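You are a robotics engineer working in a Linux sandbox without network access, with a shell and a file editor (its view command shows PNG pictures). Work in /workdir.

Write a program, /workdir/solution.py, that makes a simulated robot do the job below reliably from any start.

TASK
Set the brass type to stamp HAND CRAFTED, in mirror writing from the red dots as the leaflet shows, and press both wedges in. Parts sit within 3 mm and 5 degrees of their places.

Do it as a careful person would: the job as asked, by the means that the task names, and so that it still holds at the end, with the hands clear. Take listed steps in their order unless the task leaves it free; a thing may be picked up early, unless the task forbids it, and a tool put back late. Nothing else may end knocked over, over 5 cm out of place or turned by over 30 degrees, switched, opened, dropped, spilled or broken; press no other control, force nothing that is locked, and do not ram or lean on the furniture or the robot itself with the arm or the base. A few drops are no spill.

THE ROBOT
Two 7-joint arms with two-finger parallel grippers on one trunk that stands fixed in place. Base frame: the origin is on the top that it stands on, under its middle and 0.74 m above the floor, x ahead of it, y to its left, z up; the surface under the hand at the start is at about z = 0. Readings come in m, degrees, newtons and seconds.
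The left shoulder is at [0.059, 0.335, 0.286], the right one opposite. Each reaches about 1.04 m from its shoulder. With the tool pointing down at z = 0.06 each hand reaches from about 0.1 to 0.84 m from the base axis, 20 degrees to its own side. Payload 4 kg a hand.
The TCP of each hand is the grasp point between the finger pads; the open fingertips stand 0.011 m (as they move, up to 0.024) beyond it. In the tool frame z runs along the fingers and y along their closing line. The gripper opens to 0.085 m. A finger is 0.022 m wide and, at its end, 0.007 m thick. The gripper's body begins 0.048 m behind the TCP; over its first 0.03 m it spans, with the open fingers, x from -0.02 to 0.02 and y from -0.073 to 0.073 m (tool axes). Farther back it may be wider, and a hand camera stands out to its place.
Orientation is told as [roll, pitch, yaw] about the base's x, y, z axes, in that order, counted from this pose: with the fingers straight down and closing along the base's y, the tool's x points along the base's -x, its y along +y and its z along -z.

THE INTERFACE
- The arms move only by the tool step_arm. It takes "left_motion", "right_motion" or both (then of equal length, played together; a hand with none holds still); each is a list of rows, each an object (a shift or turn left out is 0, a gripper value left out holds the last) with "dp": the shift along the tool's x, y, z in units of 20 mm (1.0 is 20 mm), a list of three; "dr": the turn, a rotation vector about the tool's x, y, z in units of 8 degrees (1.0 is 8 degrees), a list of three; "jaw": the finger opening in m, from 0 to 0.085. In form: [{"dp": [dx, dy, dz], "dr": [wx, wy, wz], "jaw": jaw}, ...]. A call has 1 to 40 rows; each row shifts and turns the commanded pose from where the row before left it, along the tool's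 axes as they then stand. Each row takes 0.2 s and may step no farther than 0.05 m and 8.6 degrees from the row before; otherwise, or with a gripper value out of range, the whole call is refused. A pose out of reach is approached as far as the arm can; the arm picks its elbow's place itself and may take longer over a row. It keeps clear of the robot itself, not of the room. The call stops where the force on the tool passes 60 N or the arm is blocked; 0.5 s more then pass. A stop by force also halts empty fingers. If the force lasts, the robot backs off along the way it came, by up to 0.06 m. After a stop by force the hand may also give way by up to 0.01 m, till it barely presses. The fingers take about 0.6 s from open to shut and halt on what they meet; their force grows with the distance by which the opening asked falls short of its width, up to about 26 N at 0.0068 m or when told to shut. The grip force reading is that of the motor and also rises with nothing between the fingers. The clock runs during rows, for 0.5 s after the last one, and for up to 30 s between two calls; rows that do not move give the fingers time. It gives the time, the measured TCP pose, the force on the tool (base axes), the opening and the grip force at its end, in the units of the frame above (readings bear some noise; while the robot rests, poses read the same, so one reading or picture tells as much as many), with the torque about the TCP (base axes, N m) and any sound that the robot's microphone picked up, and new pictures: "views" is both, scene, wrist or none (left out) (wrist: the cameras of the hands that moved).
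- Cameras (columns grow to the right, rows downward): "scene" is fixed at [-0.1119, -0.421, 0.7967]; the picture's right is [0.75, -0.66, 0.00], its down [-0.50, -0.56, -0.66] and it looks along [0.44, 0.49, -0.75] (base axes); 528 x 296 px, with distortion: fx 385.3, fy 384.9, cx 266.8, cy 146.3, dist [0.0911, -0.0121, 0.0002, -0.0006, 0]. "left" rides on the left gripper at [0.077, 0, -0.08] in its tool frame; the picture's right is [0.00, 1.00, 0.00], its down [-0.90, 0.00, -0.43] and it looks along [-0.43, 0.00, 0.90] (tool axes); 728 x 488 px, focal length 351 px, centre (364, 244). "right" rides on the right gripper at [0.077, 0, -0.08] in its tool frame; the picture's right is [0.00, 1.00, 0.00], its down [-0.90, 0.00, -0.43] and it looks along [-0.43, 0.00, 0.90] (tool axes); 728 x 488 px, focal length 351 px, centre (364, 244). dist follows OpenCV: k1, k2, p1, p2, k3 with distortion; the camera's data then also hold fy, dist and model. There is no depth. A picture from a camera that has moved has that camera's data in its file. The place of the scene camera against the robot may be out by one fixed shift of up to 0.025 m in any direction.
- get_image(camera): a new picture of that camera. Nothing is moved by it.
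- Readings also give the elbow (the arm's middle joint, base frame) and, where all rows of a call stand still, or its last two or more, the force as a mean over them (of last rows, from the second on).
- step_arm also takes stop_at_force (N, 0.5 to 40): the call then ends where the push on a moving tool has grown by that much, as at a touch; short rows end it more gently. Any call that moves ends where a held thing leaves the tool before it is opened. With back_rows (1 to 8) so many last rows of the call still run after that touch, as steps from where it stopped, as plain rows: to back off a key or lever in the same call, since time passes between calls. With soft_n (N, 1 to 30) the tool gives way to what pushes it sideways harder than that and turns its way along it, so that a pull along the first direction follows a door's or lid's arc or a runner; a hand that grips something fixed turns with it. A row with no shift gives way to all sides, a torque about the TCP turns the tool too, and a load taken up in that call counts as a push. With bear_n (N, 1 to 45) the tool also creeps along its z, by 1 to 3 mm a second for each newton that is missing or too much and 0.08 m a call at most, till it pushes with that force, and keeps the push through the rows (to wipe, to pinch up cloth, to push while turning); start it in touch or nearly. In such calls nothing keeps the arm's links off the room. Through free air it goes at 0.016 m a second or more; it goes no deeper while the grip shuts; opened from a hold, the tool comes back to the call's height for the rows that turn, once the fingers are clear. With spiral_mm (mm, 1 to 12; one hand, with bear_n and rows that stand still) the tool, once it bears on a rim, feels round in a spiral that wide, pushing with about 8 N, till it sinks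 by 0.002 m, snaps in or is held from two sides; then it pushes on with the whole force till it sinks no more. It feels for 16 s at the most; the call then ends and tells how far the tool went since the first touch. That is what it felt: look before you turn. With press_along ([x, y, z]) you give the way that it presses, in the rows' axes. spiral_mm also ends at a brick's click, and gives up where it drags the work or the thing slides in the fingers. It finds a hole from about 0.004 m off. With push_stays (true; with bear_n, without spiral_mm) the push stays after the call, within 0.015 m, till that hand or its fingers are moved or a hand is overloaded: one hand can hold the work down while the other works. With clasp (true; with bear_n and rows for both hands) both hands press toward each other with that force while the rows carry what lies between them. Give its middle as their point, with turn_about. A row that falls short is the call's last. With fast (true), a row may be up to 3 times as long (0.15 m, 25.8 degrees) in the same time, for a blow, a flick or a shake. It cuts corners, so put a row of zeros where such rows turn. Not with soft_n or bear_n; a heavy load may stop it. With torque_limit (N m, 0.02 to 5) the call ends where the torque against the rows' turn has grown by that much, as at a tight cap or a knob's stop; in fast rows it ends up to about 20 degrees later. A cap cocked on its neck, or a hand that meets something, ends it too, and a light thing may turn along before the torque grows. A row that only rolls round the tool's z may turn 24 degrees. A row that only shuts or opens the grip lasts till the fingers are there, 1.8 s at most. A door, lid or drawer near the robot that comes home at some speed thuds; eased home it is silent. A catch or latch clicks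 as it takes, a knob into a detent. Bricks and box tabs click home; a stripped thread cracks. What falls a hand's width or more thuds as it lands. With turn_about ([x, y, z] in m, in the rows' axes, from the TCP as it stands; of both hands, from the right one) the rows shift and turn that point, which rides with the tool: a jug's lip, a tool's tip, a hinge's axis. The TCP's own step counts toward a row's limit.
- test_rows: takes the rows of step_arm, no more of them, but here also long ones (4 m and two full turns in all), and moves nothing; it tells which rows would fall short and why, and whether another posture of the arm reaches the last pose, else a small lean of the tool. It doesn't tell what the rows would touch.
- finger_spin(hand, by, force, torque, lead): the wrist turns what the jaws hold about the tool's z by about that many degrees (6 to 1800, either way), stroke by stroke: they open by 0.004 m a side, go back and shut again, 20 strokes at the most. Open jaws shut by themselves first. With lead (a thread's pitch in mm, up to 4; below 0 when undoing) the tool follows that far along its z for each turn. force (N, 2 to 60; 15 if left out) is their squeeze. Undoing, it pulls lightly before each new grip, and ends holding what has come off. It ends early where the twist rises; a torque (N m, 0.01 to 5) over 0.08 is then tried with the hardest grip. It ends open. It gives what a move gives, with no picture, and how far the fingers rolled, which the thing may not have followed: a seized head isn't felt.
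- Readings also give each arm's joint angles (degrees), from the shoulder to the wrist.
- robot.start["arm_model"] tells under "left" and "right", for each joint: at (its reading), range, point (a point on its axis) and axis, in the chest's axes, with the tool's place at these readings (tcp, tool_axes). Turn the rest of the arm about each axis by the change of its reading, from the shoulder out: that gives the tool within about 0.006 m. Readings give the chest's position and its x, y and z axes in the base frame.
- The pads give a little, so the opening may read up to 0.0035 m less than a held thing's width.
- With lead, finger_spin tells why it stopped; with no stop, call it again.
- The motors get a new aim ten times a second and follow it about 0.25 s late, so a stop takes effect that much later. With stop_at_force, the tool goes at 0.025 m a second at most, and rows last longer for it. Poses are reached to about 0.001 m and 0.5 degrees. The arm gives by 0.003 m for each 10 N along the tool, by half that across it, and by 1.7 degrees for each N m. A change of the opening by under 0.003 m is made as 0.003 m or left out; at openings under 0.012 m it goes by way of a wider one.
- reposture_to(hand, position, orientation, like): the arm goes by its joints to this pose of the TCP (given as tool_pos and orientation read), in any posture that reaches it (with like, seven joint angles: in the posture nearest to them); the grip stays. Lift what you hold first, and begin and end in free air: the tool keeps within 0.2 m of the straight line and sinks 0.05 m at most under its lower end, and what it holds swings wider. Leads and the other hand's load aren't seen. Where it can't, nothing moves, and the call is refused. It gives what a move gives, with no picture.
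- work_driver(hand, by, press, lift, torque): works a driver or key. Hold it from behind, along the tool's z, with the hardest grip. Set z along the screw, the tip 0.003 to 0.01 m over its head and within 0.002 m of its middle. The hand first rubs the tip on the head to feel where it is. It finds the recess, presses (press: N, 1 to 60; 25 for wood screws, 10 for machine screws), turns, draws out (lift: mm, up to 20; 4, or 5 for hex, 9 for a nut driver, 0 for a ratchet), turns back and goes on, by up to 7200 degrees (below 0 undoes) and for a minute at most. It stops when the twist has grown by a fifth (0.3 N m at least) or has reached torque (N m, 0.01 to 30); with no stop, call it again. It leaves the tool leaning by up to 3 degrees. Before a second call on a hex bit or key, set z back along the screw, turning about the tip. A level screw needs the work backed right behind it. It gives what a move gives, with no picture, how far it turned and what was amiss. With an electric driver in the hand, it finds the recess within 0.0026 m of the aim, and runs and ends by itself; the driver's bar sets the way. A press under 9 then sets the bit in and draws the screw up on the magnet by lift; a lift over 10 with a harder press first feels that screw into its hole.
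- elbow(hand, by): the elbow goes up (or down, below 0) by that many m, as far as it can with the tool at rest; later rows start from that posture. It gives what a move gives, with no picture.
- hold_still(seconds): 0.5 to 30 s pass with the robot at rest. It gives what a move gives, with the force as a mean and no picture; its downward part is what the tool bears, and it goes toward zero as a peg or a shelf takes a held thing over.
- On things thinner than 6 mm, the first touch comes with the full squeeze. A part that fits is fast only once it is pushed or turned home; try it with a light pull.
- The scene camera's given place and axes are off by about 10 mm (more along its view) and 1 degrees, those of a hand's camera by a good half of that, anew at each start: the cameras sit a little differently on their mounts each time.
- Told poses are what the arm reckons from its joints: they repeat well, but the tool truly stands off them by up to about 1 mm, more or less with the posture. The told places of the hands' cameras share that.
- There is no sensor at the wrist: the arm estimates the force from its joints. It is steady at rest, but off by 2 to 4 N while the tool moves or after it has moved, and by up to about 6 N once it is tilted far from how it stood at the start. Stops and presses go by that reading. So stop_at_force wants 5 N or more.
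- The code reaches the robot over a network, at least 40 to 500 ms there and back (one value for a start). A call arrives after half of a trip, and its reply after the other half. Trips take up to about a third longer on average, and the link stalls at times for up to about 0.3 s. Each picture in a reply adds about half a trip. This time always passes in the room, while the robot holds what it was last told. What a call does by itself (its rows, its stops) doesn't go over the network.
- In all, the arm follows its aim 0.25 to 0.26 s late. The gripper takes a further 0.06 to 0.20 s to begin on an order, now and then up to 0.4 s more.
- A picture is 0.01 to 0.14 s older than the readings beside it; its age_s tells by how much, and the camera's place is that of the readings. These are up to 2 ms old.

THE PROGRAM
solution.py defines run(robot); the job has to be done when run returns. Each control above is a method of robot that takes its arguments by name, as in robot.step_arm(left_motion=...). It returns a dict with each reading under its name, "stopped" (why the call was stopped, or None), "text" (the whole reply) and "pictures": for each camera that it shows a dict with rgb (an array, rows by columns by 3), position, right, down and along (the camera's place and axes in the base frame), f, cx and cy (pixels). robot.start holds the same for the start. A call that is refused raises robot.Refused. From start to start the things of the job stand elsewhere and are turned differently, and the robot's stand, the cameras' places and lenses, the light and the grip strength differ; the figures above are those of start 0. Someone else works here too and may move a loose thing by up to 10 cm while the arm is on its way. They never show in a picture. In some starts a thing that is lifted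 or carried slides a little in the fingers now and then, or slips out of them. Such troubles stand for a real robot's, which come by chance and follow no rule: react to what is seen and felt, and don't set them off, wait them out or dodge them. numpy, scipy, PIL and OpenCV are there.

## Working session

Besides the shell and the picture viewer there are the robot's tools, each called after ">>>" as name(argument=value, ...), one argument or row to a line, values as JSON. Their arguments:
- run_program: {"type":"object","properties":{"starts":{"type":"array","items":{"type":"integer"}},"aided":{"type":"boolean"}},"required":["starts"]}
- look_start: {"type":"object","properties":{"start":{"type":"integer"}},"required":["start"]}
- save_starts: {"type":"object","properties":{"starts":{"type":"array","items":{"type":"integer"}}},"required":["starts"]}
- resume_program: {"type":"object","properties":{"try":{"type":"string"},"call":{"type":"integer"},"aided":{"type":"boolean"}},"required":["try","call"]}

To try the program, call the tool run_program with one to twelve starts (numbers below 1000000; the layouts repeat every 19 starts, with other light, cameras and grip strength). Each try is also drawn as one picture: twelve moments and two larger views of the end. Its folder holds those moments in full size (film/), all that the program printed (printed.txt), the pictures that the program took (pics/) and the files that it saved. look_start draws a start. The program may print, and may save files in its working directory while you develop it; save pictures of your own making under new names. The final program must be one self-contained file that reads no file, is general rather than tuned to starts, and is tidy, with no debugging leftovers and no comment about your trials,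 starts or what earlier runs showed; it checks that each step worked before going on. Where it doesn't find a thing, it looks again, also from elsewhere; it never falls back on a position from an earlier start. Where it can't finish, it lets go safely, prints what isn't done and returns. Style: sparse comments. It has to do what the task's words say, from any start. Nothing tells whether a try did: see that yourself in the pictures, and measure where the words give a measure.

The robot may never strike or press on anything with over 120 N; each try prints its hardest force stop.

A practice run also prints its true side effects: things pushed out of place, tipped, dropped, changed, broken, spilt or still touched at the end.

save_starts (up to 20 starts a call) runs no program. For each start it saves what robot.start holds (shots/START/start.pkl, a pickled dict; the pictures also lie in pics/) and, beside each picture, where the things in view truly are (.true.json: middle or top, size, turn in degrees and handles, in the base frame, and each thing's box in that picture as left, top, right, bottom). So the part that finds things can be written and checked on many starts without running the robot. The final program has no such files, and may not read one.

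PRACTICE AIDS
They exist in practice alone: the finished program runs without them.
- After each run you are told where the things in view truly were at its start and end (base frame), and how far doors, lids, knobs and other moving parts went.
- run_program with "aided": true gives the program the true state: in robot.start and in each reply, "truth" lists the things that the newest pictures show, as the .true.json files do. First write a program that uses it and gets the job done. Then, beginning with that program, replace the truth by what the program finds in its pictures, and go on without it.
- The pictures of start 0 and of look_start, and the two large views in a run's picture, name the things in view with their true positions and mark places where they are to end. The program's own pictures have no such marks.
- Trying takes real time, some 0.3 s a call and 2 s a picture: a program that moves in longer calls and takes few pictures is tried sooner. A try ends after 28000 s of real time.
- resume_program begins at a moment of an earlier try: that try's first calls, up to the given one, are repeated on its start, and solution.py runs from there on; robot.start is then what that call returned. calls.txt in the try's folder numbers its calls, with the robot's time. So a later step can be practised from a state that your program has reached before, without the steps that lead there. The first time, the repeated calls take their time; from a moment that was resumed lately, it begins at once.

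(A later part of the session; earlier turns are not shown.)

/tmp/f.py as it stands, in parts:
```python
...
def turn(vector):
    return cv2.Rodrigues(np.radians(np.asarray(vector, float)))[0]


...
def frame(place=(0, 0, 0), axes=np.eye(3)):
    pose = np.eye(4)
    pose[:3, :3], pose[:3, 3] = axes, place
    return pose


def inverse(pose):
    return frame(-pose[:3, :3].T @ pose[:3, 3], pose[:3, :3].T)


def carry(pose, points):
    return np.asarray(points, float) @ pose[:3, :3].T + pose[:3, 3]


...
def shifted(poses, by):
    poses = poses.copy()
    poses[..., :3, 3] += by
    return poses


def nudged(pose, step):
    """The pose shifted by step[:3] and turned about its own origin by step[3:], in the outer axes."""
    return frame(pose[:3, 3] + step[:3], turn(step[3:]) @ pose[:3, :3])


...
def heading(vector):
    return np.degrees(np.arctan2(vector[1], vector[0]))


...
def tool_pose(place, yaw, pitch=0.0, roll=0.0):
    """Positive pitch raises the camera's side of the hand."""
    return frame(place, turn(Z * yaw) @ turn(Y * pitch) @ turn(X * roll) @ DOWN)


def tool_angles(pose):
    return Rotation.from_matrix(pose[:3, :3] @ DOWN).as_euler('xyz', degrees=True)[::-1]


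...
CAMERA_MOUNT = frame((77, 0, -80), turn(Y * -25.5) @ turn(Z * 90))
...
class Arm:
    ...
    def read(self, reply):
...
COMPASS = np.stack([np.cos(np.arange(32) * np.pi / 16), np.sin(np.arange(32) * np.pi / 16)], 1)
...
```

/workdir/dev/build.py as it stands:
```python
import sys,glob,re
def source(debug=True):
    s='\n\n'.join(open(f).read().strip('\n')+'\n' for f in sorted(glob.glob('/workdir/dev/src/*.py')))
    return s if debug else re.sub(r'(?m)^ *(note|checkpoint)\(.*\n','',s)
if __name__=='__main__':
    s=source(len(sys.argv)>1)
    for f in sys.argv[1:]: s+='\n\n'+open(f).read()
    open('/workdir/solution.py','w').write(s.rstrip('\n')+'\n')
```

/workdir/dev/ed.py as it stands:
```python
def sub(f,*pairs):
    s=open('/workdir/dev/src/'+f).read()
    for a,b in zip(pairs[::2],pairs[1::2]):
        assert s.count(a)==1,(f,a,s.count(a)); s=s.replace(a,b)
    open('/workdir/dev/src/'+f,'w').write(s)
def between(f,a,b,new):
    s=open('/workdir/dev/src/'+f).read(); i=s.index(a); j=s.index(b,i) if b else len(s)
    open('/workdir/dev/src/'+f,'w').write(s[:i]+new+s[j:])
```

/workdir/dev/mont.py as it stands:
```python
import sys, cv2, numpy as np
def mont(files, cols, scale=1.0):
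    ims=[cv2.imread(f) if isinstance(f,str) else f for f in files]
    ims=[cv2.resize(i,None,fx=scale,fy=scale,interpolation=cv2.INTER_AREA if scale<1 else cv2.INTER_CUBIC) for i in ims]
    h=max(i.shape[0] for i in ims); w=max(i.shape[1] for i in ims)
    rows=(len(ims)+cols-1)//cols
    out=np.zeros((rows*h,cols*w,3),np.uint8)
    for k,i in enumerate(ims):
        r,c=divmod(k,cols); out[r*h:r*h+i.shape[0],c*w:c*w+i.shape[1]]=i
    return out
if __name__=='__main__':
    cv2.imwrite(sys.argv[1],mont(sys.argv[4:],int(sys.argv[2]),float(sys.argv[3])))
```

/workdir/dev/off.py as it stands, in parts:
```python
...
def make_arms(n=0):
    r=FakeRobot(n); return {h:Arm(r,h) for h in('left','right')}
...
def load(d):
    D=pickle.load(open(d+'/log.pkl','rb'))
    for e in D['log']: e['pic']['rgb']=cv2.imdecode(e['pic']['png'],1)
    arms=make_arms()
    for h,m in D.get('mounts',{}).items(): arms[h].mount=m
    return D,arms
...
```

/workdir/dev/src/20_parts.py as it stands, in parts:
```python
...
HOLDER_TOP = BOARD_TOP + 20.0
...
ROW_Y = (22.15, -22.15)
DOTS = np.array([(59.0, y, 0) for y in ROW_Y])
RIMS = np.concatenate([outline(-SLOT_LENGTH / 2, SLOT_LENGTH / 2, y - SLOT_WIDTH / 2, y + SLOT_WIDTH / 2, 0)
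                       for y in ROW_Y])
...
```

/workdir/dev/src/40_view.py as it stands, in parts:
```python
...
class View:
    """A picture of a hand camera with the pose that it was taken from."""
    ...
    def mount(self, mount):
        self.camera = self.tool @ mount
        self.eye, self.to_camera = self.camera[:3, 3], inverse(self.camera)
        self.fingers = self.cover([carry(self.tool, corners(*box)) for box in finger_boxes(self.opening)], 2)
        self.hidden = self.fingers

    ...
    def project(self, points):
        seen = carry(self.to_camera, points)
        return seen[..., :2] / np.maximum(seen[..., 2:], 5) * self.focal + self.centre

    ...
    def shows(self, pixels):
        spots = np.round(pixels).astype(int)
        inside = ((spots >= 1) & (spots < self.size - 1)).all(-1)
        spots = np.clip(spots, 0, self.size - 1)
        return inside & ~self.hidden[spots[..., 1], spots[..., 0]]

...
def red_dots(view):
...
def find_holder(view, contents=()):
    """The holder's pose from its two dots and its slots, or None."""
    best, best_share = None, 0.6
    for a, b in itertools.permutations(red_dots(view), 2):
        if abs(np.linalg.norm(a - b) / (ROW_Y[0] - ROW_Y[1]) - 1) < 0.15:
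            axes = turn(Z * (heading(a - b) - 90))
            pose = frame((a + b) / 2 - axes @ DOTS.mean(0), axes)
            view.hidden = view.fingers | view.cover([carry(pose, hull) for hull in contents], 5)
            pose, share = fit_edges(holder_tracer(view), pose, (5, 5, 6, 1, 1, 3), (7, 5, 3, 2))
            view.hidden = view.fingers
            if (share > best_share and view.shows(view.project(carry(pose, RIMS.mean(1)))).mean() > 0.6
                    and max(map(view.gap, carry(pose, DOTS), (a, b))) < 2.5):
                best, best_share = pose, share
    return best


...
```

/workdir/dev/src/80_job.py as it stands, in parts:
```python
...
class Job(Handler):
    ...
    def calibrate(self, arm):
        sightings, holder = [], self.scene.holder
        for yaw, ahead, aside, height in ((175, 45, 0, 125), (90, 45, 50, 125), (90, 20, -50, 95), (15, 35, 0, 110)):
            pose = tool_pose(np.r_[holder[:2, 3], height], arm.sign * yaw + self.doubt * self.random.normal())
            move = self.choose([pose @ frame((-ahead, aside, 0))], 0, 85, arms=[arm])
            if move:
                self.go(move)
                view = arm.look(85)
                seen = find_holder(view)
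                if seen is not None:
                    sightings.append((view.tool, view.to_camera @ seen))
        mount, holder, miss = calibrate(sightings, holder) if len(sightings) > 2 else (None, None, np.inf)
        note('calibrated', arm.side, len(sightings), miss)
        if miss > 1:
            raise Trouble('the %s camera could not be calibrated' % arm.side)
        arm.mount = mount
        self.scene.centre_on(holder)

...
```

>>> run_program(
  starts=[2015,3004,4012,5001,6009,7017,8006,9014,10012,11016],
)

```text
start 2015: the program ran to its end; ended at 1137 s after 502 calls; force stops 0; side effects: none; picture: runs/032_start2015/film.png
truly, at the start (base frame, m): diamond type block middle [0.2, 0.195, 0.023], turned -144.0 degrees; letter h type block middle [0.332, -0.208, 0.023], turned -64.0 degrees; letter a type block middle [0.167, 0.034, 0.011], turned 153.0 degrees; letter n type block middle [0.223, -0.225, 0.023], turned -166.0 degrees; letter d type block middle [0.165, -0.067, 0.008], turned 83.0 degrees; diamond type block middle [0.252, 0.284, 0.023], turned -128.0 degrees; letter c type block middle [0.24, 0.212, 0.023], turned 99.0 degrees; letter r type block middle [0.229, -0.037, 0.023], turned 176.0 degrees; letter a type block middle [0.297, 0.106, 0.023], turned 15.0 degrees; letter f type block middle [0.174, -0.256, 0.006], turned 96.0 degrees; letter t type block middle [0.194, -0.178, 0.023], turned 2.0 degrees; letter d type block middle [0.239, 0.031, 0.023], turned -17.0 degrees; locking wedge middle [0.328, -0.109, 0.018], turned 126.0 degrees; locking wedge middle [0.202, 0.108, 0.018], turned -85.0 degrees; type leaflet middle [0.621, 0.007, 0.133], turned -89.0 degrees; letter p type block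 middle [0.29, -0.156, 0.023], turned -90.0 degrees
truly, at the end (base frame, m): diamond type block middle [0.353, -0.028, 0.034], turned 90.0 degrees; letter h type block middle [0.352, -0.012, 0.034], turned -90.0 degrees; letter a type block middle [0.308, -0.003, 0.034], turned -90.0 degrees; letter n type block middle [0.352, 0.015, 0.034], turned -90.0 degrees; letter d type block middle [0.308, 0.047, 0.034], turned -90.0 degrees; diamond type block middle [0.352, 0.044, 0.034], turned 90.0 degrees; letter c type block middle [0.308, -0.031, 0.034], turned -90.0 degrees; letter r type block middle [0.308, -0.017, 0.034], turned -90.0 degrees; letter a type block middle [0.352, 0.001, 0.034], turned -90.0 degrees; letter f type block middle [0.308, 0.009, 0.034], turned -90.0 degrees; letter t type block middle [0.308, 0.022, 0.034], turned -90.0 degrees; letter e type block middle [0.308, 0.034, 0.034], turned -90.0 degrees; letter d type block middle [0.352, 0.028, 0.034], turned -90.0 degrees; locking wedge middle [0.352, 0.061, 0.033], turned 90.0 degrees; locking wedge middle [0.308, 0.061, 0.033], turned -90.0 degrees; letter b type block middle [0.29, 0.282, 0.023], turned -90.0 degrees
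Both rows are set and wedged.

start 3004: the program ran to its end; ended at 897 s after 436 calls; force stops 0; side effects: none; picture: runs/032_start3004/film.png
truly, at the start (base frame, m): diamond type block middle [0.447, 0.239, 0.023], turned -13.0 degrees; letter h type block middle [0.425, -0.185, 0.023], turned -148.0 degrees; letter a type block middle [0.413, 0.007, 0.023], turned -38.0 degrees; letter n type block middle [0.217, -0.077, 0.008], turned -86.0 degrees; letter d type block middle [0.304, 0.086, 0.023], turned 18.0 degrees; diamond type block middle [0.39, 0.267, 0.023], turned 27.0 degrees; letter c type block middle [0.373, 0.229, 0.023], turned 46.0 degrees; letter r type block middle [0.45, -0.218, 0.023], turned 90.0 degrees; letter a type block middle [0.383, 0.056, 0.023], turned -117.0 degrees; letter f type block middle [0.213, -0.263, 0.011], turned -63.0 degrees; letter t type block middle [0.445, -0.331, 0.023], turned 97.0 degrees; letter e type block middle [0.293, -0.084, 0.023], turned -120.0 degrees; letter d type block middle [0.302, -0.203, 0.023], turned 126.0 degrees; locking wedge middle [0.39, -0.236, 0.018], turned -38.0 degrees; locking wedge middle [0.295, -0.255, 0.018], turned -103.0 degrees; letter b type block middle [0.34, 0.182, 0.023], turned -90.0 degrees
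truly, at the end (base frame, m): diamond type block middle [0.402, -0.128, 0.034], turned -90.0 degrees; letter h type block middle [0.402, -0.112, 0.034], turned -90.0 degrees; letter a type block middle [0.402, -0.099, 0.034], turned -90.0 degrees; letter n type block middle [0.402, -0.085, 0.034], turned -90.0 degrees; letter d type block middle [0.358, -0.053, 0.034], turned -90.0 degrees; diamond type block middle [0.402, -0.056, 0.034], turned -90.0 degrees; letter c type block middle [0.358, -0.131, 0.034], turned -90.0 degrees; letter r type block middle [0.358, -0.117, 0.034], turned -90.0 degrees; letter a type block middle [0.358, -0.103, 0.034], turned -90.0 degrees; letter f type block middle [0.358, -0.091, 0.034], turned -90.0 degrees; letter t type block middle [0.358, -0.078, 0.034], turned -90.0 degrees; letter e type block middle [0.358, -0.066, 0.034], turned -90.0 degrees; letter d type block middle [0.403, -0.072, 0.034], turned -90.0 degrees; locking wedge middle [0.402, -0.039, 0.033], turned -90.0 degrees; locking wedge middle [0.358, -0.039, 0.033], turned -90.0 degrees; letter p type block middle [0.34, -0.256, 0.023], turned -90.0 degrees
Both rows are set and wedged.

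start 4012: the program ran to its end; ended at 996 s after 505 calls; force stops 0; side effects: none; picture: runs/032_start4012/film.png
truly, at the start (base frame, m): diamond type block middle [0.342, 0.36, 0.023], turned -56.0 degrees; letter h type block middle [0.273, -0.227, 0.023], turned -138.0 degrees; letter a type block middle [0.193, 0.07, 0.023], turned 47.0 degrees; letter n type block middle [0.293, -0.025, 0.023], turned 62.0 degrees; letter d type block middle [0.155, 0.031, 0.023], turned 73.0 degrees; diamond type block middle [0.252, 0.391, 0.023], turned -137.0 degrees; letter c type block middle [0.289, 0.374, 0.023], turned 73.0 degrees; letter r type block middle [0.129, -0.047, 0.011], turned 102.0 degrees; letter a type block middle [0.354, 0.181, 0.023], turned 104.0 degrees; letter f type block middle [0.359, 0.058, 0.023], turned -127.0 degrees; letter t type block middle [0.117, 0.083, 0.006], turned -167.0 degrees; letter e type block middle [0.346, -0.089, 0.023], turned 127.0 degrees; letter d type block middle [0.189, 0.202, 0.023], turned -109.0 degrees; locking wedge middle [0.192, 0.019, 0.018], turned -177.0 degrees; locking wedge middle [0.279, 0.239, 0.018], turned 53.0 degrees; type leaflet middle [0.559, 0.027, 0.133], turned -93.0 degrees
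truly, at the end (base frame, m): diamond type block middle [0.302, 0.022, 0.034], turned -90.0 degrees; letter h type block middle [0.302, 0.038, 0.034], turned -90.0 degrees; letter a type block middle [0.302, 0.052, 0.034], turned -90.0 degrees; letter n type block middle [0.302, 0.065, 0.034], turned 90.0 degrees; letter d type block middle [0.302, 0.078, 0.034], turned -90.0 degrees; diamond type block middle [0.302, 0.094, 0.034], turned 90.0 degrees; letter c type block middle [0.258, 0.019, 0.034], turned -90.0 degrees; letter r type block middle [0.258, 0.033, 0.034], turned -90.0 degrees; letter a type block middle [0.258, 0.047, 0.034], turned -90.0 degrees; letter f type block middle [0.258, 0.059, 0.034], turned -90.0 degrees; letter t type block middle [0.258, 0.072, 0.034], turned -90.0 degrees; letter e type block middle [0.258, 0.084, 0.034], turned -90.0 degrees; letter d type block middle [0.258, 0.097, 0.034], turned -90.0 degrees; locking wedge middle [0.302, 0.111, 0.033], turned 90.0 degrees; locking wedge middle [0.258, 0.111, 0.033], turned -90.0 degrees; letter b type block middle [0.24, 0.332, 0.023], turned -90.0 degrees
Setback: the wedge was not where it had been seen
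Both rows are set and wedged.

start 5001: the program ran to its end; ended at 948 s after 471 calls; force stops 0; side effects: none; picture: runs/032_start5001/film.png
truly, at the start (base frame, m): diamond type block middle [0.339, 0.286, 0.023], turned 150.0 degrees; letter h type block middle [0.305, -0.348, 0.023], turned 14.0 degrees; letter a type block middle [0.245, -0.174, 0.023], turned 15.0 degrees; letter n type block middle [0.403, -0.124, 0.023], turned -165.0 degrees; letter d type block middle [0.269, 0.055, 0.023], turned 141.0 degrees; diamond type block middle [0.319, 0.207, 0.023], turned -89.0 degrees; letter c type block middle [0.221, 0.206, 0.023], turned 60.0 degrees; letter r type block middle [0.272, -0.353, 0.023], turned 65.0 degrees; letter a type block middle [0.175, 0.106, 0.011], turned -13.0 degrees; letter f type block middle [0.439, -0.263, 0.023], turned 6.0 degrees; letter t type block middle [0.244, -0.069, 0.023], turned -178.0 degrees; letter e type block middle [0.211, -0.067, 0.023], turned -38.0 degrees; letter d type block middle [0.386, -0.218, 0.023], turned -117.0 degrees; locking wedge middle [0.26, 0.109, 0.018], turned -110.0 degrees; locking wedge middle [0.142, -0.113, 0.006], turned 56.0 degrees; type leaflet middle [0.607, -0.05, 0.133], turned -93.0 degrees
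truly, at the end (base frame, m): diamond type block middle [0.352, -0.006, 0.034], turned 90.0 degrees; letter h type block middle [0.352, -0.062, 0.034], turned 90.0 degrees; letter a type block middle [0.352, -0.049, 0.034], turned -90.0 degrees; letter n type block middle [0.352, -0.035, 0.034], turned -90.0 degrees; letter d type block middle [0.352, -0.022, 0.034], turned -90.0 degrees; diamond type block middle [0.352, -0.078, 0.034], turned -90.0 degrees; letter c type block middle [0.309, -0.081, 0.034], turned -90.0 degrees; letter r type block middle [0.309, -0.068, 0.034], turned -90.0 degrees; letter a type block middle [0.308, -0.054, 0.034], turned -90.0 degrees; letter f type block middle [0.308, -0.041, 0.034], turned -90.0 degrees; letter t type block middle [0.308, -0.029, 0.034], turned -90.0 degrees; letter e type block middle [0.309, -0.016, 0.034], turned -90.0 degrees; letter d type block middle [0.308, -0.003, 0.034], turned -90.0 degrees; locking wedge middle [0.352, 0.011, 0.033], turned -90.0 degrees; locking wedge middle [0.308, 0.011, 0.033], turned 90.0 degrees; letter b type block middle [0.29, 0.232, 0.023], turned -90.0 degrees
Setback: the letter T was not where it had been seen
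Both rows are set and wedged.

start 6009: the program ran to its end; ended at 878 s after 465 calls; force stops 0; side effects: none; picture: runs/032_start6009/film.png
truly, at the start (base frame, m): diamond type block middle [0.241, 0.228, 0.023], turned 102.0 degrees; letter h type block middle [0.294, -0.272, 0.023], turned 82.0 degrees; letter a type block middle [0.273, 0.191, 0.023], turned 14.0 degrees; letter n type block middle [0.353, -0.195, 0.023], turned 69.0 degrees; letter d type block middle [0.283, -0.115, 0.023], turned 30.0 degrees; diamond type block middle [0.445, 0.315, 0.023], turned -29.0 degrees; letter c type block middle [0.38, 0.272, 0.023], turned 8.0 degrees; letter r type block middle [0.266, -0.217, 0.023], turned -116.0 degrees; letter a type block middle [0.429, -0.09, 0.023], turned 13.0 degrees; letter f type block middle [0.374, 0.104, 0.023], turned -19.0 degrees; letter t type block middle [0.204, 0.001, 0.011], turned 28.0 degrees; letter e type block middle [0.226, -0.094, 0.011], turned 5.0 degrees; letter d type block middle [0.221, 0.045, 0.007], turned 104.0 degrees; locking wedge middle [0.205, 0.157, 0.006], turned -139.0 degrees; locking wedge middle [0.399, -0.088, 0.018], turned 2.0 degrees; type leaflet middle [0.658, -0.061, 0.133], turned -91.0 degrees
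truly, at the end (base frame, m): diamond type block middle [0.402, -0.028, 0.034], turned 90.0 degrees; letter h type block middle [0.402, -0.012, 0.034], turned 90.0 degrees; letter a type block middle [0.358, -0.004, 0.034], turned -90.0 degrees; letter n type block middle [0.402, 0.015, 0.034], turned 90.0 degrees; letter d type block middle [0.402, 0.028, 0.034], turned -90.0 degrees; diamond type block middle [0.402, 0.044, 0.034], turned -90.0 degrees; letter c type block middle [0.358, -0.031, 0.034], turned -90.0 degrees; letter r type block middle [0.358, -0.017, 0.034], turned -90.0 degrees; letter a type block middle [0.402, 0.001, 0.034], turned -90.0 degrees; letter f type block middle [0.358, 0.009, 0.034], turned -90.0 degrees; letter t type block middle [0.358, 0.021, 0.034], turned -90.0 degrees; letter e type block middle [0.358, 0.034, 0.034], turned -90.0 degrees; letter d type block middle [0.358, 0.047, 0.034], turned -90.0 degrees; locking wedge middle [0.358, 0.061, 0.033], turned -90.0 degrees; locking wedge middle [0.402, 0.061, 0.033], turned -90.0 degrees; letter b type block middle [0.34, 0.282, 0.023], turned -90.0 degrees
Setback: the letter H was not where it had been seen
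Both rows are set and wedged.

start 7017: the program ran to its end; ended at 954 s after 505 calls; force stops 0; side effects: none; picture: runs/032_start7017/film.png
truly, at the start (base frame, m): diamond type block middle [0.428, 0.283, 0.023], turned -80.0 degrees; letter h type block middle [0.403, -0.218, 0.023], turned -42.0 degrees; letter a type block middle [0.462, 0.17, 0.023], turned 164.0 degrees; letter n type block middle [0.453, -0.089, 0.023], turned -178.0 degrees; letter d type block middle [0.466, 0.106, 0.023], turned 79.0 degrees; diamond type block middle [0.421, 0.422, 0.023], turned 54.0 degrees; letter c type block middle [0.339, 0.257, 0.023], turned 91.0 degrees; letter r type block middle [0.216, 0.043, 0.008], turned -104.0 degrees; letter a type block middle [0.261, 0.237, 0.023], turned -63.0 degrees; letter f type block middle [0.212, -0.128, 0.006], turned -13.0 degrees; letter t type block middle [0.518, -0.215, 0.023], turned -133.0 degrees; locking wedge middle [0.43, -0.025, 0.018], turned -21.0 degrees; locking wedge middle [0.193, 0.027, 0.006], turned 37.0 degrees; letter b type block middle [0.34, 0.332, 0.023], turned -90.0 degrees; letter o type block middle [0.34, -0.058, 0.023], turned -90.0 degrees; letter p type block middle [0.34, -0.106, 0.023], turned -90.0 degrees
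truly, at the end (base frame, m): diamond type block middle [0.402, 0.022, 0.034], turned -90.0 degrees; letter h type block middle [0.402, 0.038, 0.034], turned -90.0 degrees; letter a type block middle [0.402, 0.051, 0.034], turned -90.0 degrees; letter n type block middle [0.402, 0.065, 0.034], turned -90.0 degrees; letter d type block middle [0.402, 0.078, 0.034], turned -90.0 degrees; diamond type block middle [0.402, 0.094, 0.034], turned 90.0 degrees; letter c type block middle [0.358, 0.019, 0.034], turned -90.0 degrees; letter r type block middle [0.358, 0.033, 0.034], turned -90.0 degrees; letter a type block middle [0.358, 0.047, 0.034], turned -90.0 degrees; letter e type block middle [0.358, 0.084, 0.034], turned -90.0 degrees; letter d type block middle [0.358, 0.097, 0.034], turned -90.0 degrees; locking wedge middle [0.358, 0.111, 0.033], turned -90.0 degrees; letter p type block middle [0.34, -0.106, 0.023], turned -90.0 degrees; duster middle [0.395, 0.586, 0.019], its own corners [[0.33, 0.517, 0.002], [0.294, 0.6, 0.011], [0.469, 0.588, 0.001], [0.431, 0.501, 0.001]], 24% lying open; type holder middle [0.38, 0.065, 0.022], turned -90.0 degrees; letter o type block middle [0.34, -0.058, 0.023], turned -90.0 degrees
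Both rows are set and wedged.

start 8006: the program ran to its end; ended at 785 s after 427 calls; force stops 0; side effects: none; picture: runs/032_start8006/film.png
truly, at the start (base frame, m): diamond type block middle [0.341, 0.254, 0.023], turned -179.0 degrees; letter h type block middle [0.198, -0.118, 0.023], turned -133.0 degrees; letter a type block middle [0.409, 0.114, 0.023], turned -16.0 degrees; letter n type block middle [0.18, -0.295, 0.011], turned 75.0 degrees; letter d type block middle [0.401, -0.163, 0.023], turned 145.0 degrees; diamond type block middle [0.225, 0.181, 0.023], turned 70.0 degrees; letter c type block middle [0.268, 0.167, 0.023], turned 21.0 degrees; letter r type block middle [0.297, -0.338, 0.023], turned 30.0 degrees; letter a type block middle [0.197, -0.074, 0.023], turned -56.0 degrees; letter f type block middle [0.312, 0.091, 0.023], turned -113.0 degrees; letter t type block middle [0.449, -0.285, 0.023], turned -92.0 degrees; letter e type block middle [0.387, -0.212, 0.023], turned 32.0 degrees; letter d type block middle [0.146, 0.03, 0.011], turned 160.0 degrees; locking wedge middle [0.397, -0.067, 0.018], turned 116.0 degrees; locking wedge middle [0.36, 0.054, 0.018], turned -141.0 degrees; type leaflet middle [0.594, -0.062, 0.133], turned -92.0 degrees
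truly, at the end (base frame, m): diamond type block middle [0.352, -0.006, 0.034], turned 90.0 degrees; letter h type block middle [0.352, -0.062, 0.034], turned -90.0 degrees; letter a type block middle [0.309, -0.054, 0.034], turned -90.0 degrees; letter n type block middle [0.352, -0.035, 0.034], turned 90.0 degrees; letter d type block middle [0.352, -0.022, 0.034], turned -90.0 degrees; diamond type block middle [0.352, -0.078, 0.034], turned 90.0 degrees; letter c type block middle [0.309, -0.081, 0.034], turned -90.0 degrees; letter r type block middle [0.309, -0.067, 0.034], turned -90.0 degrees; letter a type block middle [0.353, -0.049, 0.034], turned -90.0 degrees; letter f type block middle [0.308, -0.041, 0.034], turned -90.0 degrees; letter t type block middle [0.309, -0.029, 0.034], turned -90.0 degrees; letter e type block middle [0.308, -0.016, 0.034], turned -90.0 degrees; letter d type block middle [0.308, -0.003, 0.034], turned -90.0 degrees; locking wedge middle [0.352, 0.011, 0.033], turned 89.0 degrees; locking wedge middle [0.308, 0.011, 0.033], turned 90.0 degrees; letter b type block middle [0.29, 0.232, 0.023], turned -90.0 degrees
Both rows are set and wedged.

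start 9014: the program ran to its end; ended at 1715 s after 730 calls; force stops 0; side effects: none; picture: runs/032_start9014/film.png
truly, at the start (base frame, m): diamond type block middle [0.307, 0.406, 0.023], turned 50.0 degrees; letter h type block middle [0.249, -0.067, 0.023], turned 54.0 degrees; letter a type block middle [0.174, 0.192, 0.011], turned -64.0 degrees; letter n type block middle [0.198, -0.188, 0.023], turned -142.0 degrees; letter d type block middle [0.304, 0.201, 0.023], turned 165.0 degrees; diamond type block middle [0.332, 0.342, 0.023], turned 142.0 degrees; letter c type block middle [0.176, 0.241, 0.007], turned 25.0 degrees; letter r type block middle [0.176, 0.014, 0.011], turned 42.0 degrees; letter a type block middle [0.169, 0.129, 0.007], turned 85.0 degrees; letter f type block middle [0.223, -0.031, 0.023], turned 105.0 degrees; letter t type block middle [0.339, -0.106, 0.023], turned -93.0 degrees; letter e type block middle [0.163, 0.057, 0.011], turned -15.0 degrees; letter d type block middle [0.226, 0.034, 0.023], turned -98.0 degrees; locking wedge middle [0.331, -0.219, 0.018], turned 173.0 degrees; locking wedge middle [0.206, 0.204, 0.018], turned 166.0 degrees; type leaflet middle [0.586, 0.077, 0.133], turned -91.0 degrees
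truly, at the end (base frame, m): diamond type block middle [0.352, 0.094, 0.034], turned -90.0 degrees; letter h type block middle [0.352, 0.038, 0.034], turned 90.0 degrees; letter a type block middle [0.352, 0.051, 0.034], turned -90.0 degrees; letter n type block middle [0.352, 0.065, 0.034], turned -90.0 degrees; letter d type block middle [0.308, 0.097, 0.034], turned -90.0 degrees; diamond type block middle [0.352, 0.022, 0.034], turned 90.0 degrees; letter c type block middle [0.308, 0.019, 0.034], turned -90.0 degrees; letter r type block middle [0.308, 0.033, 0.034], turned -90.0 degrees; letter a type block middle [0.308, 0.046, 0.034], turned -90.0 degrees; letter f type block middle [0.308, 0.059, 0.034], turned -90.0 degrees; letter t type block middle [0.308, 0.071, 0.034], turned -90.0 degrees; letter e type block middle [0.308, 0.084, 0.034], turned -90.0 degrees; letter d type block middle [0.352, 0.078, 0.034], turned -90.0 degrees; locking wedge middle [0.308, 0.111, 0.033], turned 90.0 degrees; locking wedge middle [0.352, 0.111, 0.033], turned -91.0 degrees; letter b type block middle [0.29, 0.332, 0.023], turned -90.0 degrees
Setback: the left camera could not be calibrated
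Setback: the left camera could not be calibrated
Setback: the left camera could not be calibrated
Setback: the left camera could not be calibrated
Setback: the left camera could not be calibrated
Setback: the left camera could not be calibrated
Setback: the left camera could not be calibrated
Setback: the left camera could not be calibrated
Setback: the left camera could not be calibrated
Setback: the left camera could not be calibrated
Setback: the left camera could not be calibrated
Setback: the left camera could not be calibrated
Setback: the left camera could not be calibrated
Setback: the left camera could not be calibrated
Setback: the left camera could not be calibrated
Setback: the left camera could not be calibrated
Setback: the left camera could not be calibrated
Setback: the left camera could not be calibrated
Setback: the left camera could not be calibrated
Both rows are set and wedged.

start 10012: the program ran to its end; ended at 981 s after 536 calls; force stops 0; side effects: none; picture: runs/032_start10012/film.png
truly, at the start (base frame, m): diamond type block middle [0.449, 0.173, 0.023], turned 178.0 degrees; letter h type block middle [0.465, -0.249, 0.023], turned 40.0 degrees; letter a type block middle [0.304, 0.025, 0.023], turned -97.0 degrees; letter n type block middle [0.218, -0.26, 0.011], turned 129.0 degrees; letter d type block middle [0.285, 0.087, 0.023], turned 116.0 degrees; diamond type block middle [0.309, 0.145, 0.023], turned 159.0 degrees; letter c type block middle [0.397, 0.23, 0.023], turned -74.0 degrees; letter r type block middle [0.226, -0.065, 0.011], turned -26.0 degrees; letter a type block middle [0.369, -0.196, 0.023], turned -81.0 degrees; letter f type block middle [0.208, -0.15, 0.011], turned -138.0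 degrees; letter t type block middle [0.301, -0.322, 0.023], turned -13.0 degrees; letter e type block middle [0.288, -0.205, 0.023], turned 68.0 degrees; letter d type block middle [0.23, -0.007, 0.011], turned -170.0 degrees; locking wedge middle [0.408, -0.22, 0.018], turned -119.0 degrees; locking wedge middle [0.257, -0.189, 0.018], turned -90.0 degrees; letter o type block middle [0.34, -0.208, 0.023], turned -90.0 degrees
truly, at the end (base frame, m): diamond type block middle [0.402, -0.056, 0.034], turned 90.0 degrees; letter h type block middle [0.402, -0.112, 0.034], turned 90.0 degrees; letter a type block middle [0.358, -0.104, 0.034], turned -90.0 degrees; letter n type block middle [0.402, -0.085, 0.034], turned 90.0 degrees; letter d type block middle [0.358, -0.053, 0.034], turned -90.0 degrees; diamond type block middle [0.402, -0.128, 0.034], turned 90.0 degrees; letter c type block middle [0.358, -0.131, 0.034], turned -90.0 degrees; letter r type block middle [0.358, -0.118, 0.034], turned -90.0 degrees; letter a type block middle [0.402, -0.099, 0.034], turned -90.0 degrees; letter f type block middle [0.358, -0.091, 0.034], turned -90.0 degrees; letter t type block middle [0.358, -0.079, 0.034], turned -90.0 degrees; letter e type block middle [0.358, -0.066, 0.034], turned -90.0 degrees; letter d type block middle [0.402, -0.072, 0.034], turned -90.0 degrees; locking wedge middle [0.402, -0.039, 0.033], turned 90.0 degrees; locking wedge middle [0.358, -0.039, 0.033], turned 90.0 degrees; letter p type block middle [0.34, -0.256, 0.023], turned -90.0 degrees
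Setback: stopped (left hand): the held thing left the tool; the commanded pose is now the measured one
Setback: stopped (left hand): the held thing left the tool; the commanded pose is now the measured one
Setback: stopped (right hand): the held thing left the tool; the commanded pose is now the measured one
Both rows are set and wedged.

start 11016: the program ran to its end; ended at 900 s after 478 calls; force stops 0; side effects: none; picture: runs/032_start11016/film.png
truly, at the start (base frame, m): diamond type block middle [0.275, 0.153, 0.023], turned 78.0 degrees; letter h type block middle [0.259, -0.332, 0.023], turned -95.0 degrees; letter a type block middle [0.291, -0.199, 0.023], turned 165.0 degrees; letter n type block middle [0.278, -0.168, 0.023], turned 67.0 degrees; letter d type block middle [0.315, 0.008, 0.023], turned -17.0 degrees; diamond type block middle [0.267, 0.095, 0.023], turned -126.0 degrees; letter c type block middle [0.436, 0.269, 0.023], turned -144.0 degrees; letter r type block middle [0.293, -0.1, 0.023], turned 178.0 degrees; letter a type block middle [0.257, 0.059, 0.023], turned 160.0 degrees; letter f type block middle [0.465, -0.227, 0.023], turned 74.0 degrees; letter t type block middle [0.28, -0.261, 0.023], turned 40.0 degrees; letter e type block middle [0.362, 0.073, 0.023], turned 19.0 degrees; letter d type block middle [0.417, -0.258, 0.023], turned -174.0 degrees; locking wedge middle [0.213, 0.068, 0.006], turned -32.0 degrees; locking wedge middle [0.332, -0.4, 0.018], turned 79.0 degrees; letter b type block middle [0.34, 0.182, 0.023], turned -90.0 degrees
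truly, at the end (base frame, m): diamond type block middle [0.403, -0.056, 0.034], turned 90.0 degrees; letter h type block middle [0.402, -0.112, 0.034], turned -90.0 degrees; letter a type block middle [0.402, -0.099, 0.034], turned -90.0 degrees; letter n type block middle [0.403, -0.085, 0.034], turned 90.0 degrees; letter d type block middle [0.358, -0.053, 0.034], turned -90.0 degrees; diamond type block middle [0.402, -0.128, 0.034], turned -90.0 degrees; letter c type block middle [0.358, -0.131, 0.034], turned -90.0 degrees; letter r type block middle [0.358, -0.117, 0.034], turned -90.0 degrees; letter a type block middle [0.358, -0.103, 0.034], turned -90.0 degrees; letter f type block middle [0.359, -0.091, 0.034], turned -90.0 degrees; letter t type block middle [0.358, -0.078, 0.034], turned -90.0 degrees; letter e type block middle [0.358, -0.066, 0.034], turned -90.0 degrees; letter d type block middle [0.403, -0.072, 0.034], turned -90.0 degrees; locking wedge middle [0.402, -0.039, 0.033], turned -90.0 degrees; locking wedge middle [0.358, -0.039, 0.033], turned 90.0 degrees; letter p type block middle [0.34, -0.256, 0.023], turned -90.0 degrees
Setback: stopped (left hand): the held thing left the tool; the commanded pose is now the measured one
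Both rows are set and wedged.
```

```bash
cd /workdir && cat > dev/t36.py <<'E'
exec(open('/workdir/dev/off.py').read())
arms=make_arms(8)
def view_from(f,opening=85):
    j=json.load(open(f[:-4]+'.json')); c=j.get('camera',j); a=arms['left' if 'left' in f else 'right']
    cam=frame(np.array(c['position'])*1000,np.array([c['right'],c['down'],c['along']]).T)
    a.pose=cam@inverse(CAMERA_MOUNT); a.opening=opening
    return View(dict(c,rgb=cv2.imread(f)[...,::-1]),a)
if __name__=='__main__':
    ims=[]
    for f in sorted(glob.glob('runs/032_start9014/pics/*_left.png'))[:10]:
        v=view_from(f); h=find_holder(v)
        print(f[-12:],v.tool[:3,3].round(),round(tool_angles(v.tool)[0]),'dots',len(red_dots(v)),None if h is None else (h[:3,3].round(1),round(heading(h[:,0]),1)))
        ims.append(cv2.resize(cv2.imread(f),None,fx=.5,fy=.5))
    ims=ims[:6]; top=np.vstack([np.hstack(ims[:3]),np.hstack(ims[3:6])])
    f=[f for f in sorted(glob.glob('runs/032_start7017/pics/*_[lr]*t.png'))][-8:]; print([x[-13:] for x in f])
    cv2.imwrite('m.png',np.vstack([top,np.hstack([cv2.resize(cv2.imread(x)[60:304,182:546],None,fx=1,fy=1) for x in f[-4:-1]])]))
E
python3 dev/t36.py
```

```text
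000_left.png [404. 363. 296.] 0 dots 8 None
011_left.png [330. -79. 188.] 90 dots 9 (array([329.9,  61.8,  49.6]), -89.8)
014_left.png [285.  83. 125.] 175 dots 2 (array([335.1,  65.5,  50.3]), -89.8)
017_left.png [280. 124. 125.] 90 dots 1 None
019_left.png [380. 100.  95.] 90 dots 2 None
022_left.png [363.  88. 110.] 15 dots 3 (array([325.5,  61.9,  50.2]), -89.8)
028_left.png [330. -80. 188.] 90 dots 10 (array([330. ,  61.4,  50. ]), -89.8)
031_left.png [285.  84. 125.] 173 dots 2 (array([334.9,  65. ,  50.4]), -89.8)
034_left.png [279. 122. 125.] 92 dots 1 None
036_left.png [378. 103.  95.] 94 dots 2 None
['492_right.png', '496_right.png', '510_right.png', '513_right.png', '529_right.png', '536_right.png', '543_right.png', '556_right.png']
```

View /workdir/m.png

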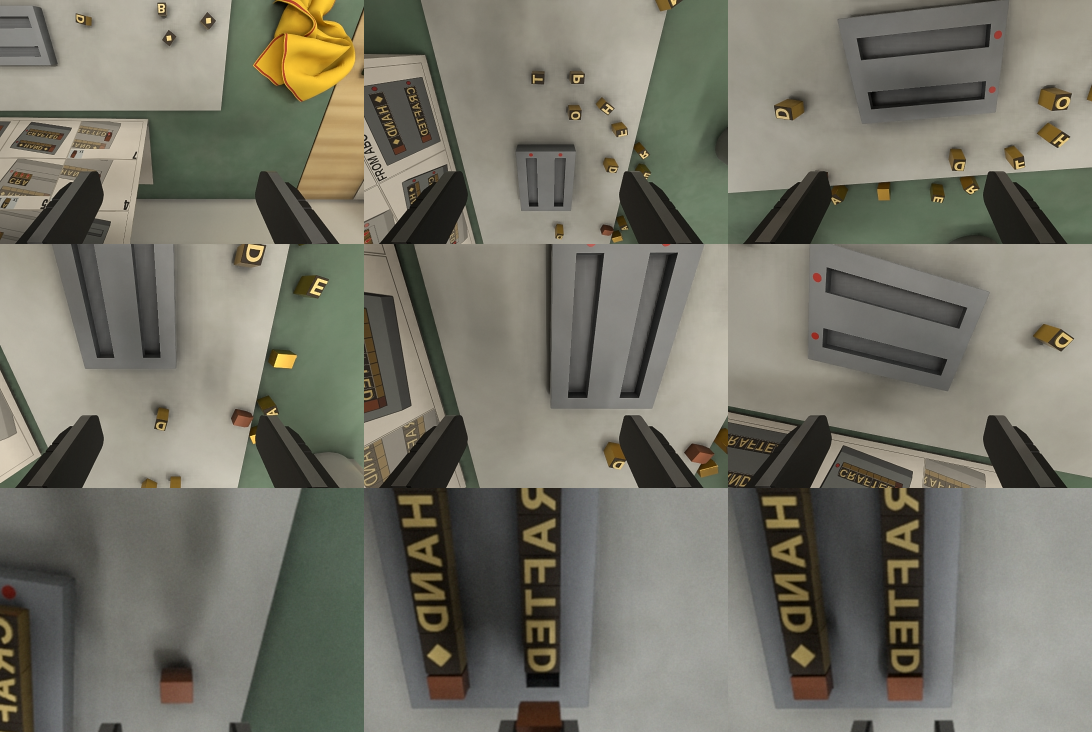

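```bash
cd /workdir && cat > dev/t37.py <<'E'
src=open('/workdir/dev/t36.py').read().split("if __name__")[0]; exec(src)
import collections
print(collections.Counter(tuple(l.split()[2:4]) for d in glob.glob('runs/0[12]*/dbg.txt') for l in open(d) if 'calibrated' in l and l.split()[1]=='calibrated'))
out=[]
for d in sorted(glob.glob('runs/03[02]_*')+glob.glob('runs/027_*')):
    for h in('left','right'):
        zs=[]
        for f in sorted(glob.glob(d+'/pics/*_%s.png'%h))[1:6]:
            v=view_from(f); p=find_holder(v)
            if p is not None and v.eye[2]<215: zs.append(p[2,3]-HOLDER_TOP)
        out.append(np.median(zs) if zs else np.nan)
print(np.sort(out).round(0),np.nanstd(out))
E
python3 dev/t37.py
```

```text
Counter({('left', '4'): 34, ('right', '3'): 30, ('right', '4'): 9, ('left', '3'): 5})
[-19. -17. -11.  -8.  -8.  -7.  -7.  -7.  -7.  -7.  -7.  -6.  -6.  -5.  -5.  -5.  -4.  -4.  -4.  -3.  -3.  -3.  -3.  -3.  -3.  -3.  -3.  -3.  -2.  -2.  -1.  -1.  -1.  -0.  -0.   0.   0.   0.   1.   1.   2.   2.   3.
   3.   4.   4.   4.   4.   4.   4.   4.   6.   6.   6.   8.   8.   8.  11.  11.  18.] 6.349211443952781
```

```bash
cd /workdir && cat > dev/t38.py <<'E'
exec(open('/workdir/dev/off.py').read())
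arms=make_arms(0); rng=np.random.default_rng(1); pic=dict(f=351,cx=364,cy=244,rgb=np.zeros((488,728,3),np.uint8))
H=frame((330,0,HOLDER_TOP),turn(Z*-90))
errs=[(nudged(CAMERA_MOUNT,rng.normal(0,(5,5,9,.8,.8,.8))),rng.normal(0,(7,10,0))) for _ in range(150)]
ring=np.concatenate([DOTS+np.r_[3*c,0] for c in COMPASS[::8]])
def rate(side,yaw,ahead,aside,height,toward):
    a=arms[side]; a.opening=85; a.pose=tool_pose(np.r_[carry(H,X*toward)[:2],height],a.sign*yaw)@frame((-ahead,aside,0))
    v=View(pic,a); ok=[]
    for m,e in errs:
        v.mount(m); T=shifted(H,e)
        ok.append(v.shows(v.project(carry(T,ring))).all() and v.shows(v.project(carry(T,RIMS.mean(1)))).mean()>.6)
    return round(np.mean(ok),2)
for toward,views in ((0,((175,45,0,125),(90,45,50,125),(90,20,-50,95),(15,35,0,110))),
                     (25,((175,35,0,125),(90,30,45,130),(90,25,-40,110),(15,30,0,115))),
                     (35,((175,35,0,125),(90,35,45,130),(90,30,-40,110),(15,30,0,115)))):
    print(toward,[(v,[rate(s,*v,toward) for s in('left','right')]) for v in views])
E
python3 dev/t38.py
```

```text
0 [((175, 45, 0, 125), [1.0, 1.0]), ((90, 45, 50, 125), [0.41, 0.99]), ((90, 20, -50, 95), [0.93, 0.19]), ((15, 35, 0, 110), [0.99, 1.0])]
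25 [((175, 35, 0, 125), [1.0, 1.0]), ((90, 30, 45, 130), [1.0, 1.0]), ((90, 25, -40, 110), [1.0, 1.0]), ((15, 30, 0, 115), [1.0, 1.0])]
35 [((175, 35, 0, 125), [1.0, 1.0]), ((90, 35, 45, 130), [1.0, 0.99]), ((90, 30, -40, 110), [1.0, 0.99]), ((15, 30, 0, 115), [1.0, 1.0])]
```

```bash
cd /workdir && cat > /tmp/e5.py <<'E'
exec(open('/workdir/dev/ed.py').read())
sub('80_job.py',
"""((175, 45, 0, 125), (90, 45, 50, 125), (90, 20, -50, 95), (15, 35, 0, 110)):
            pose = tool_pose(np.r_[holder[:2, 3], height], arm.sign * yaw + self.doubt * self.random.normal())
""","""((175, 35, 0, 125), (90, 30, 45, 130), (90, 25, -40, 110), (15, 30, 0, 115)):
            place = np.r_[carry(holder, X * 25)[:2], height + 3 * self.doubt * self.random.random()]
            pose = tool_pose(place, arm.sign * yaw + self.doubt * self.random.normal())
""")
sub('40_view.py',
"""    for a, b in itertools.permutations(red_dots(view), 2):
        if abs(np.linalg.norm(a - b) / (ROW_Y[0] - ROW_Y[1]) - 1) < 0.15:
            axes = turn(Z * (heading(a - b) - 90))
            pose = frame((a + b) / 2 - axes @ DOTS.mean(0), axes)
""","""    for (a, b), trust in itertools.product(itertools.permutations(red_dots(view), 2), (0, 1)):
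        farther = (ROW_Y[0] - ROW_Y[1]) / np.linalg.norm(a - b) - 1
        if abs(farther) < 0.15 + 0.07 * trust:
            axes, middle = turn(Z * (heading(a - b) - 90)), (a + b) / 2
            pose = frame(middle + (middle - view.eye) * farther * trust - axes @ DOTS.mean(0), axes)
""",
'''"""The holder's pose from its two dots and its slots, or None."""''',
'''"""The holder's pose from its two dots and its slots, or None. The dots' spacing may tell its distance."""''')
E
cat > dev/t39.py <<'E'
src=open('/workdir/dev/t36.py').read().split("if __name__")[0]; exec(src)
res={}
for d in sorted(glob.glob('runs/032_*')+glob.glob('runs/030_*')):
    for h in('left','right'):
        for f in sorted(glob.glob(d+'/pics/*_%s.png'%h))[1:9]:
            v=view_from(f)
            for dz in((0,-22,22) if v.eye[2]<215 else (0,)):
                v.mount(CAMERA_MOUNT@frame(Z*dz)); p=find_holder(v); res[f,dz]=None if p is None else p[:3,3]
pickle.dump(res,open(sys.argv[1],'wb'))
E
python3 dev/t39.py /tmp/old.pkl; python3 /tmp/e5.py; python3 dev/t39.py /tmp/new.pkl; python3 - <<'E'
import pickle,numpy as np
o,n=(pickle.load(open('/tmp/%s.pkl'%k,'rb')) for k in('old','new'))
for dz in(0,-22,22):
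    K=[k for k in o if k[1]==dz]; print(dz,len(K),'old',sum(o[k] is not None for k in K),'new',sum(n[k] is not None for k in K),'max diff',max(np.linalg.norm(o[k]-n[k]) for k in K if o[k] is not None and n[k] is not None).round(1))
print('only new',[(k[0][9:],n[k].round()) for k in o if k[1]==0 and o[k] is None and n[k] is not None])
print('far',[(k[0][9:],n[k].round(),o[k] is not None) for k in o if k[1]==0 and n[k] is not None and n[k][0]>405])
E
```

```text
0 320 old 216 new 216 max diff 0.2
-22 162 old 111 new 136 max diff 0.1
22 162 old 98 new 131 max diff 1.1
only new []
far []
```

```bash
cd /workdir && python3 dev/build.py && python3 dev/lint.py && cp solution.py dev/final_v3.py && md5sum solution.py
```

```text
undefined set()
once []
long [] lines 1705
e450a533562141e3d6832352155347b8  solution.py
```

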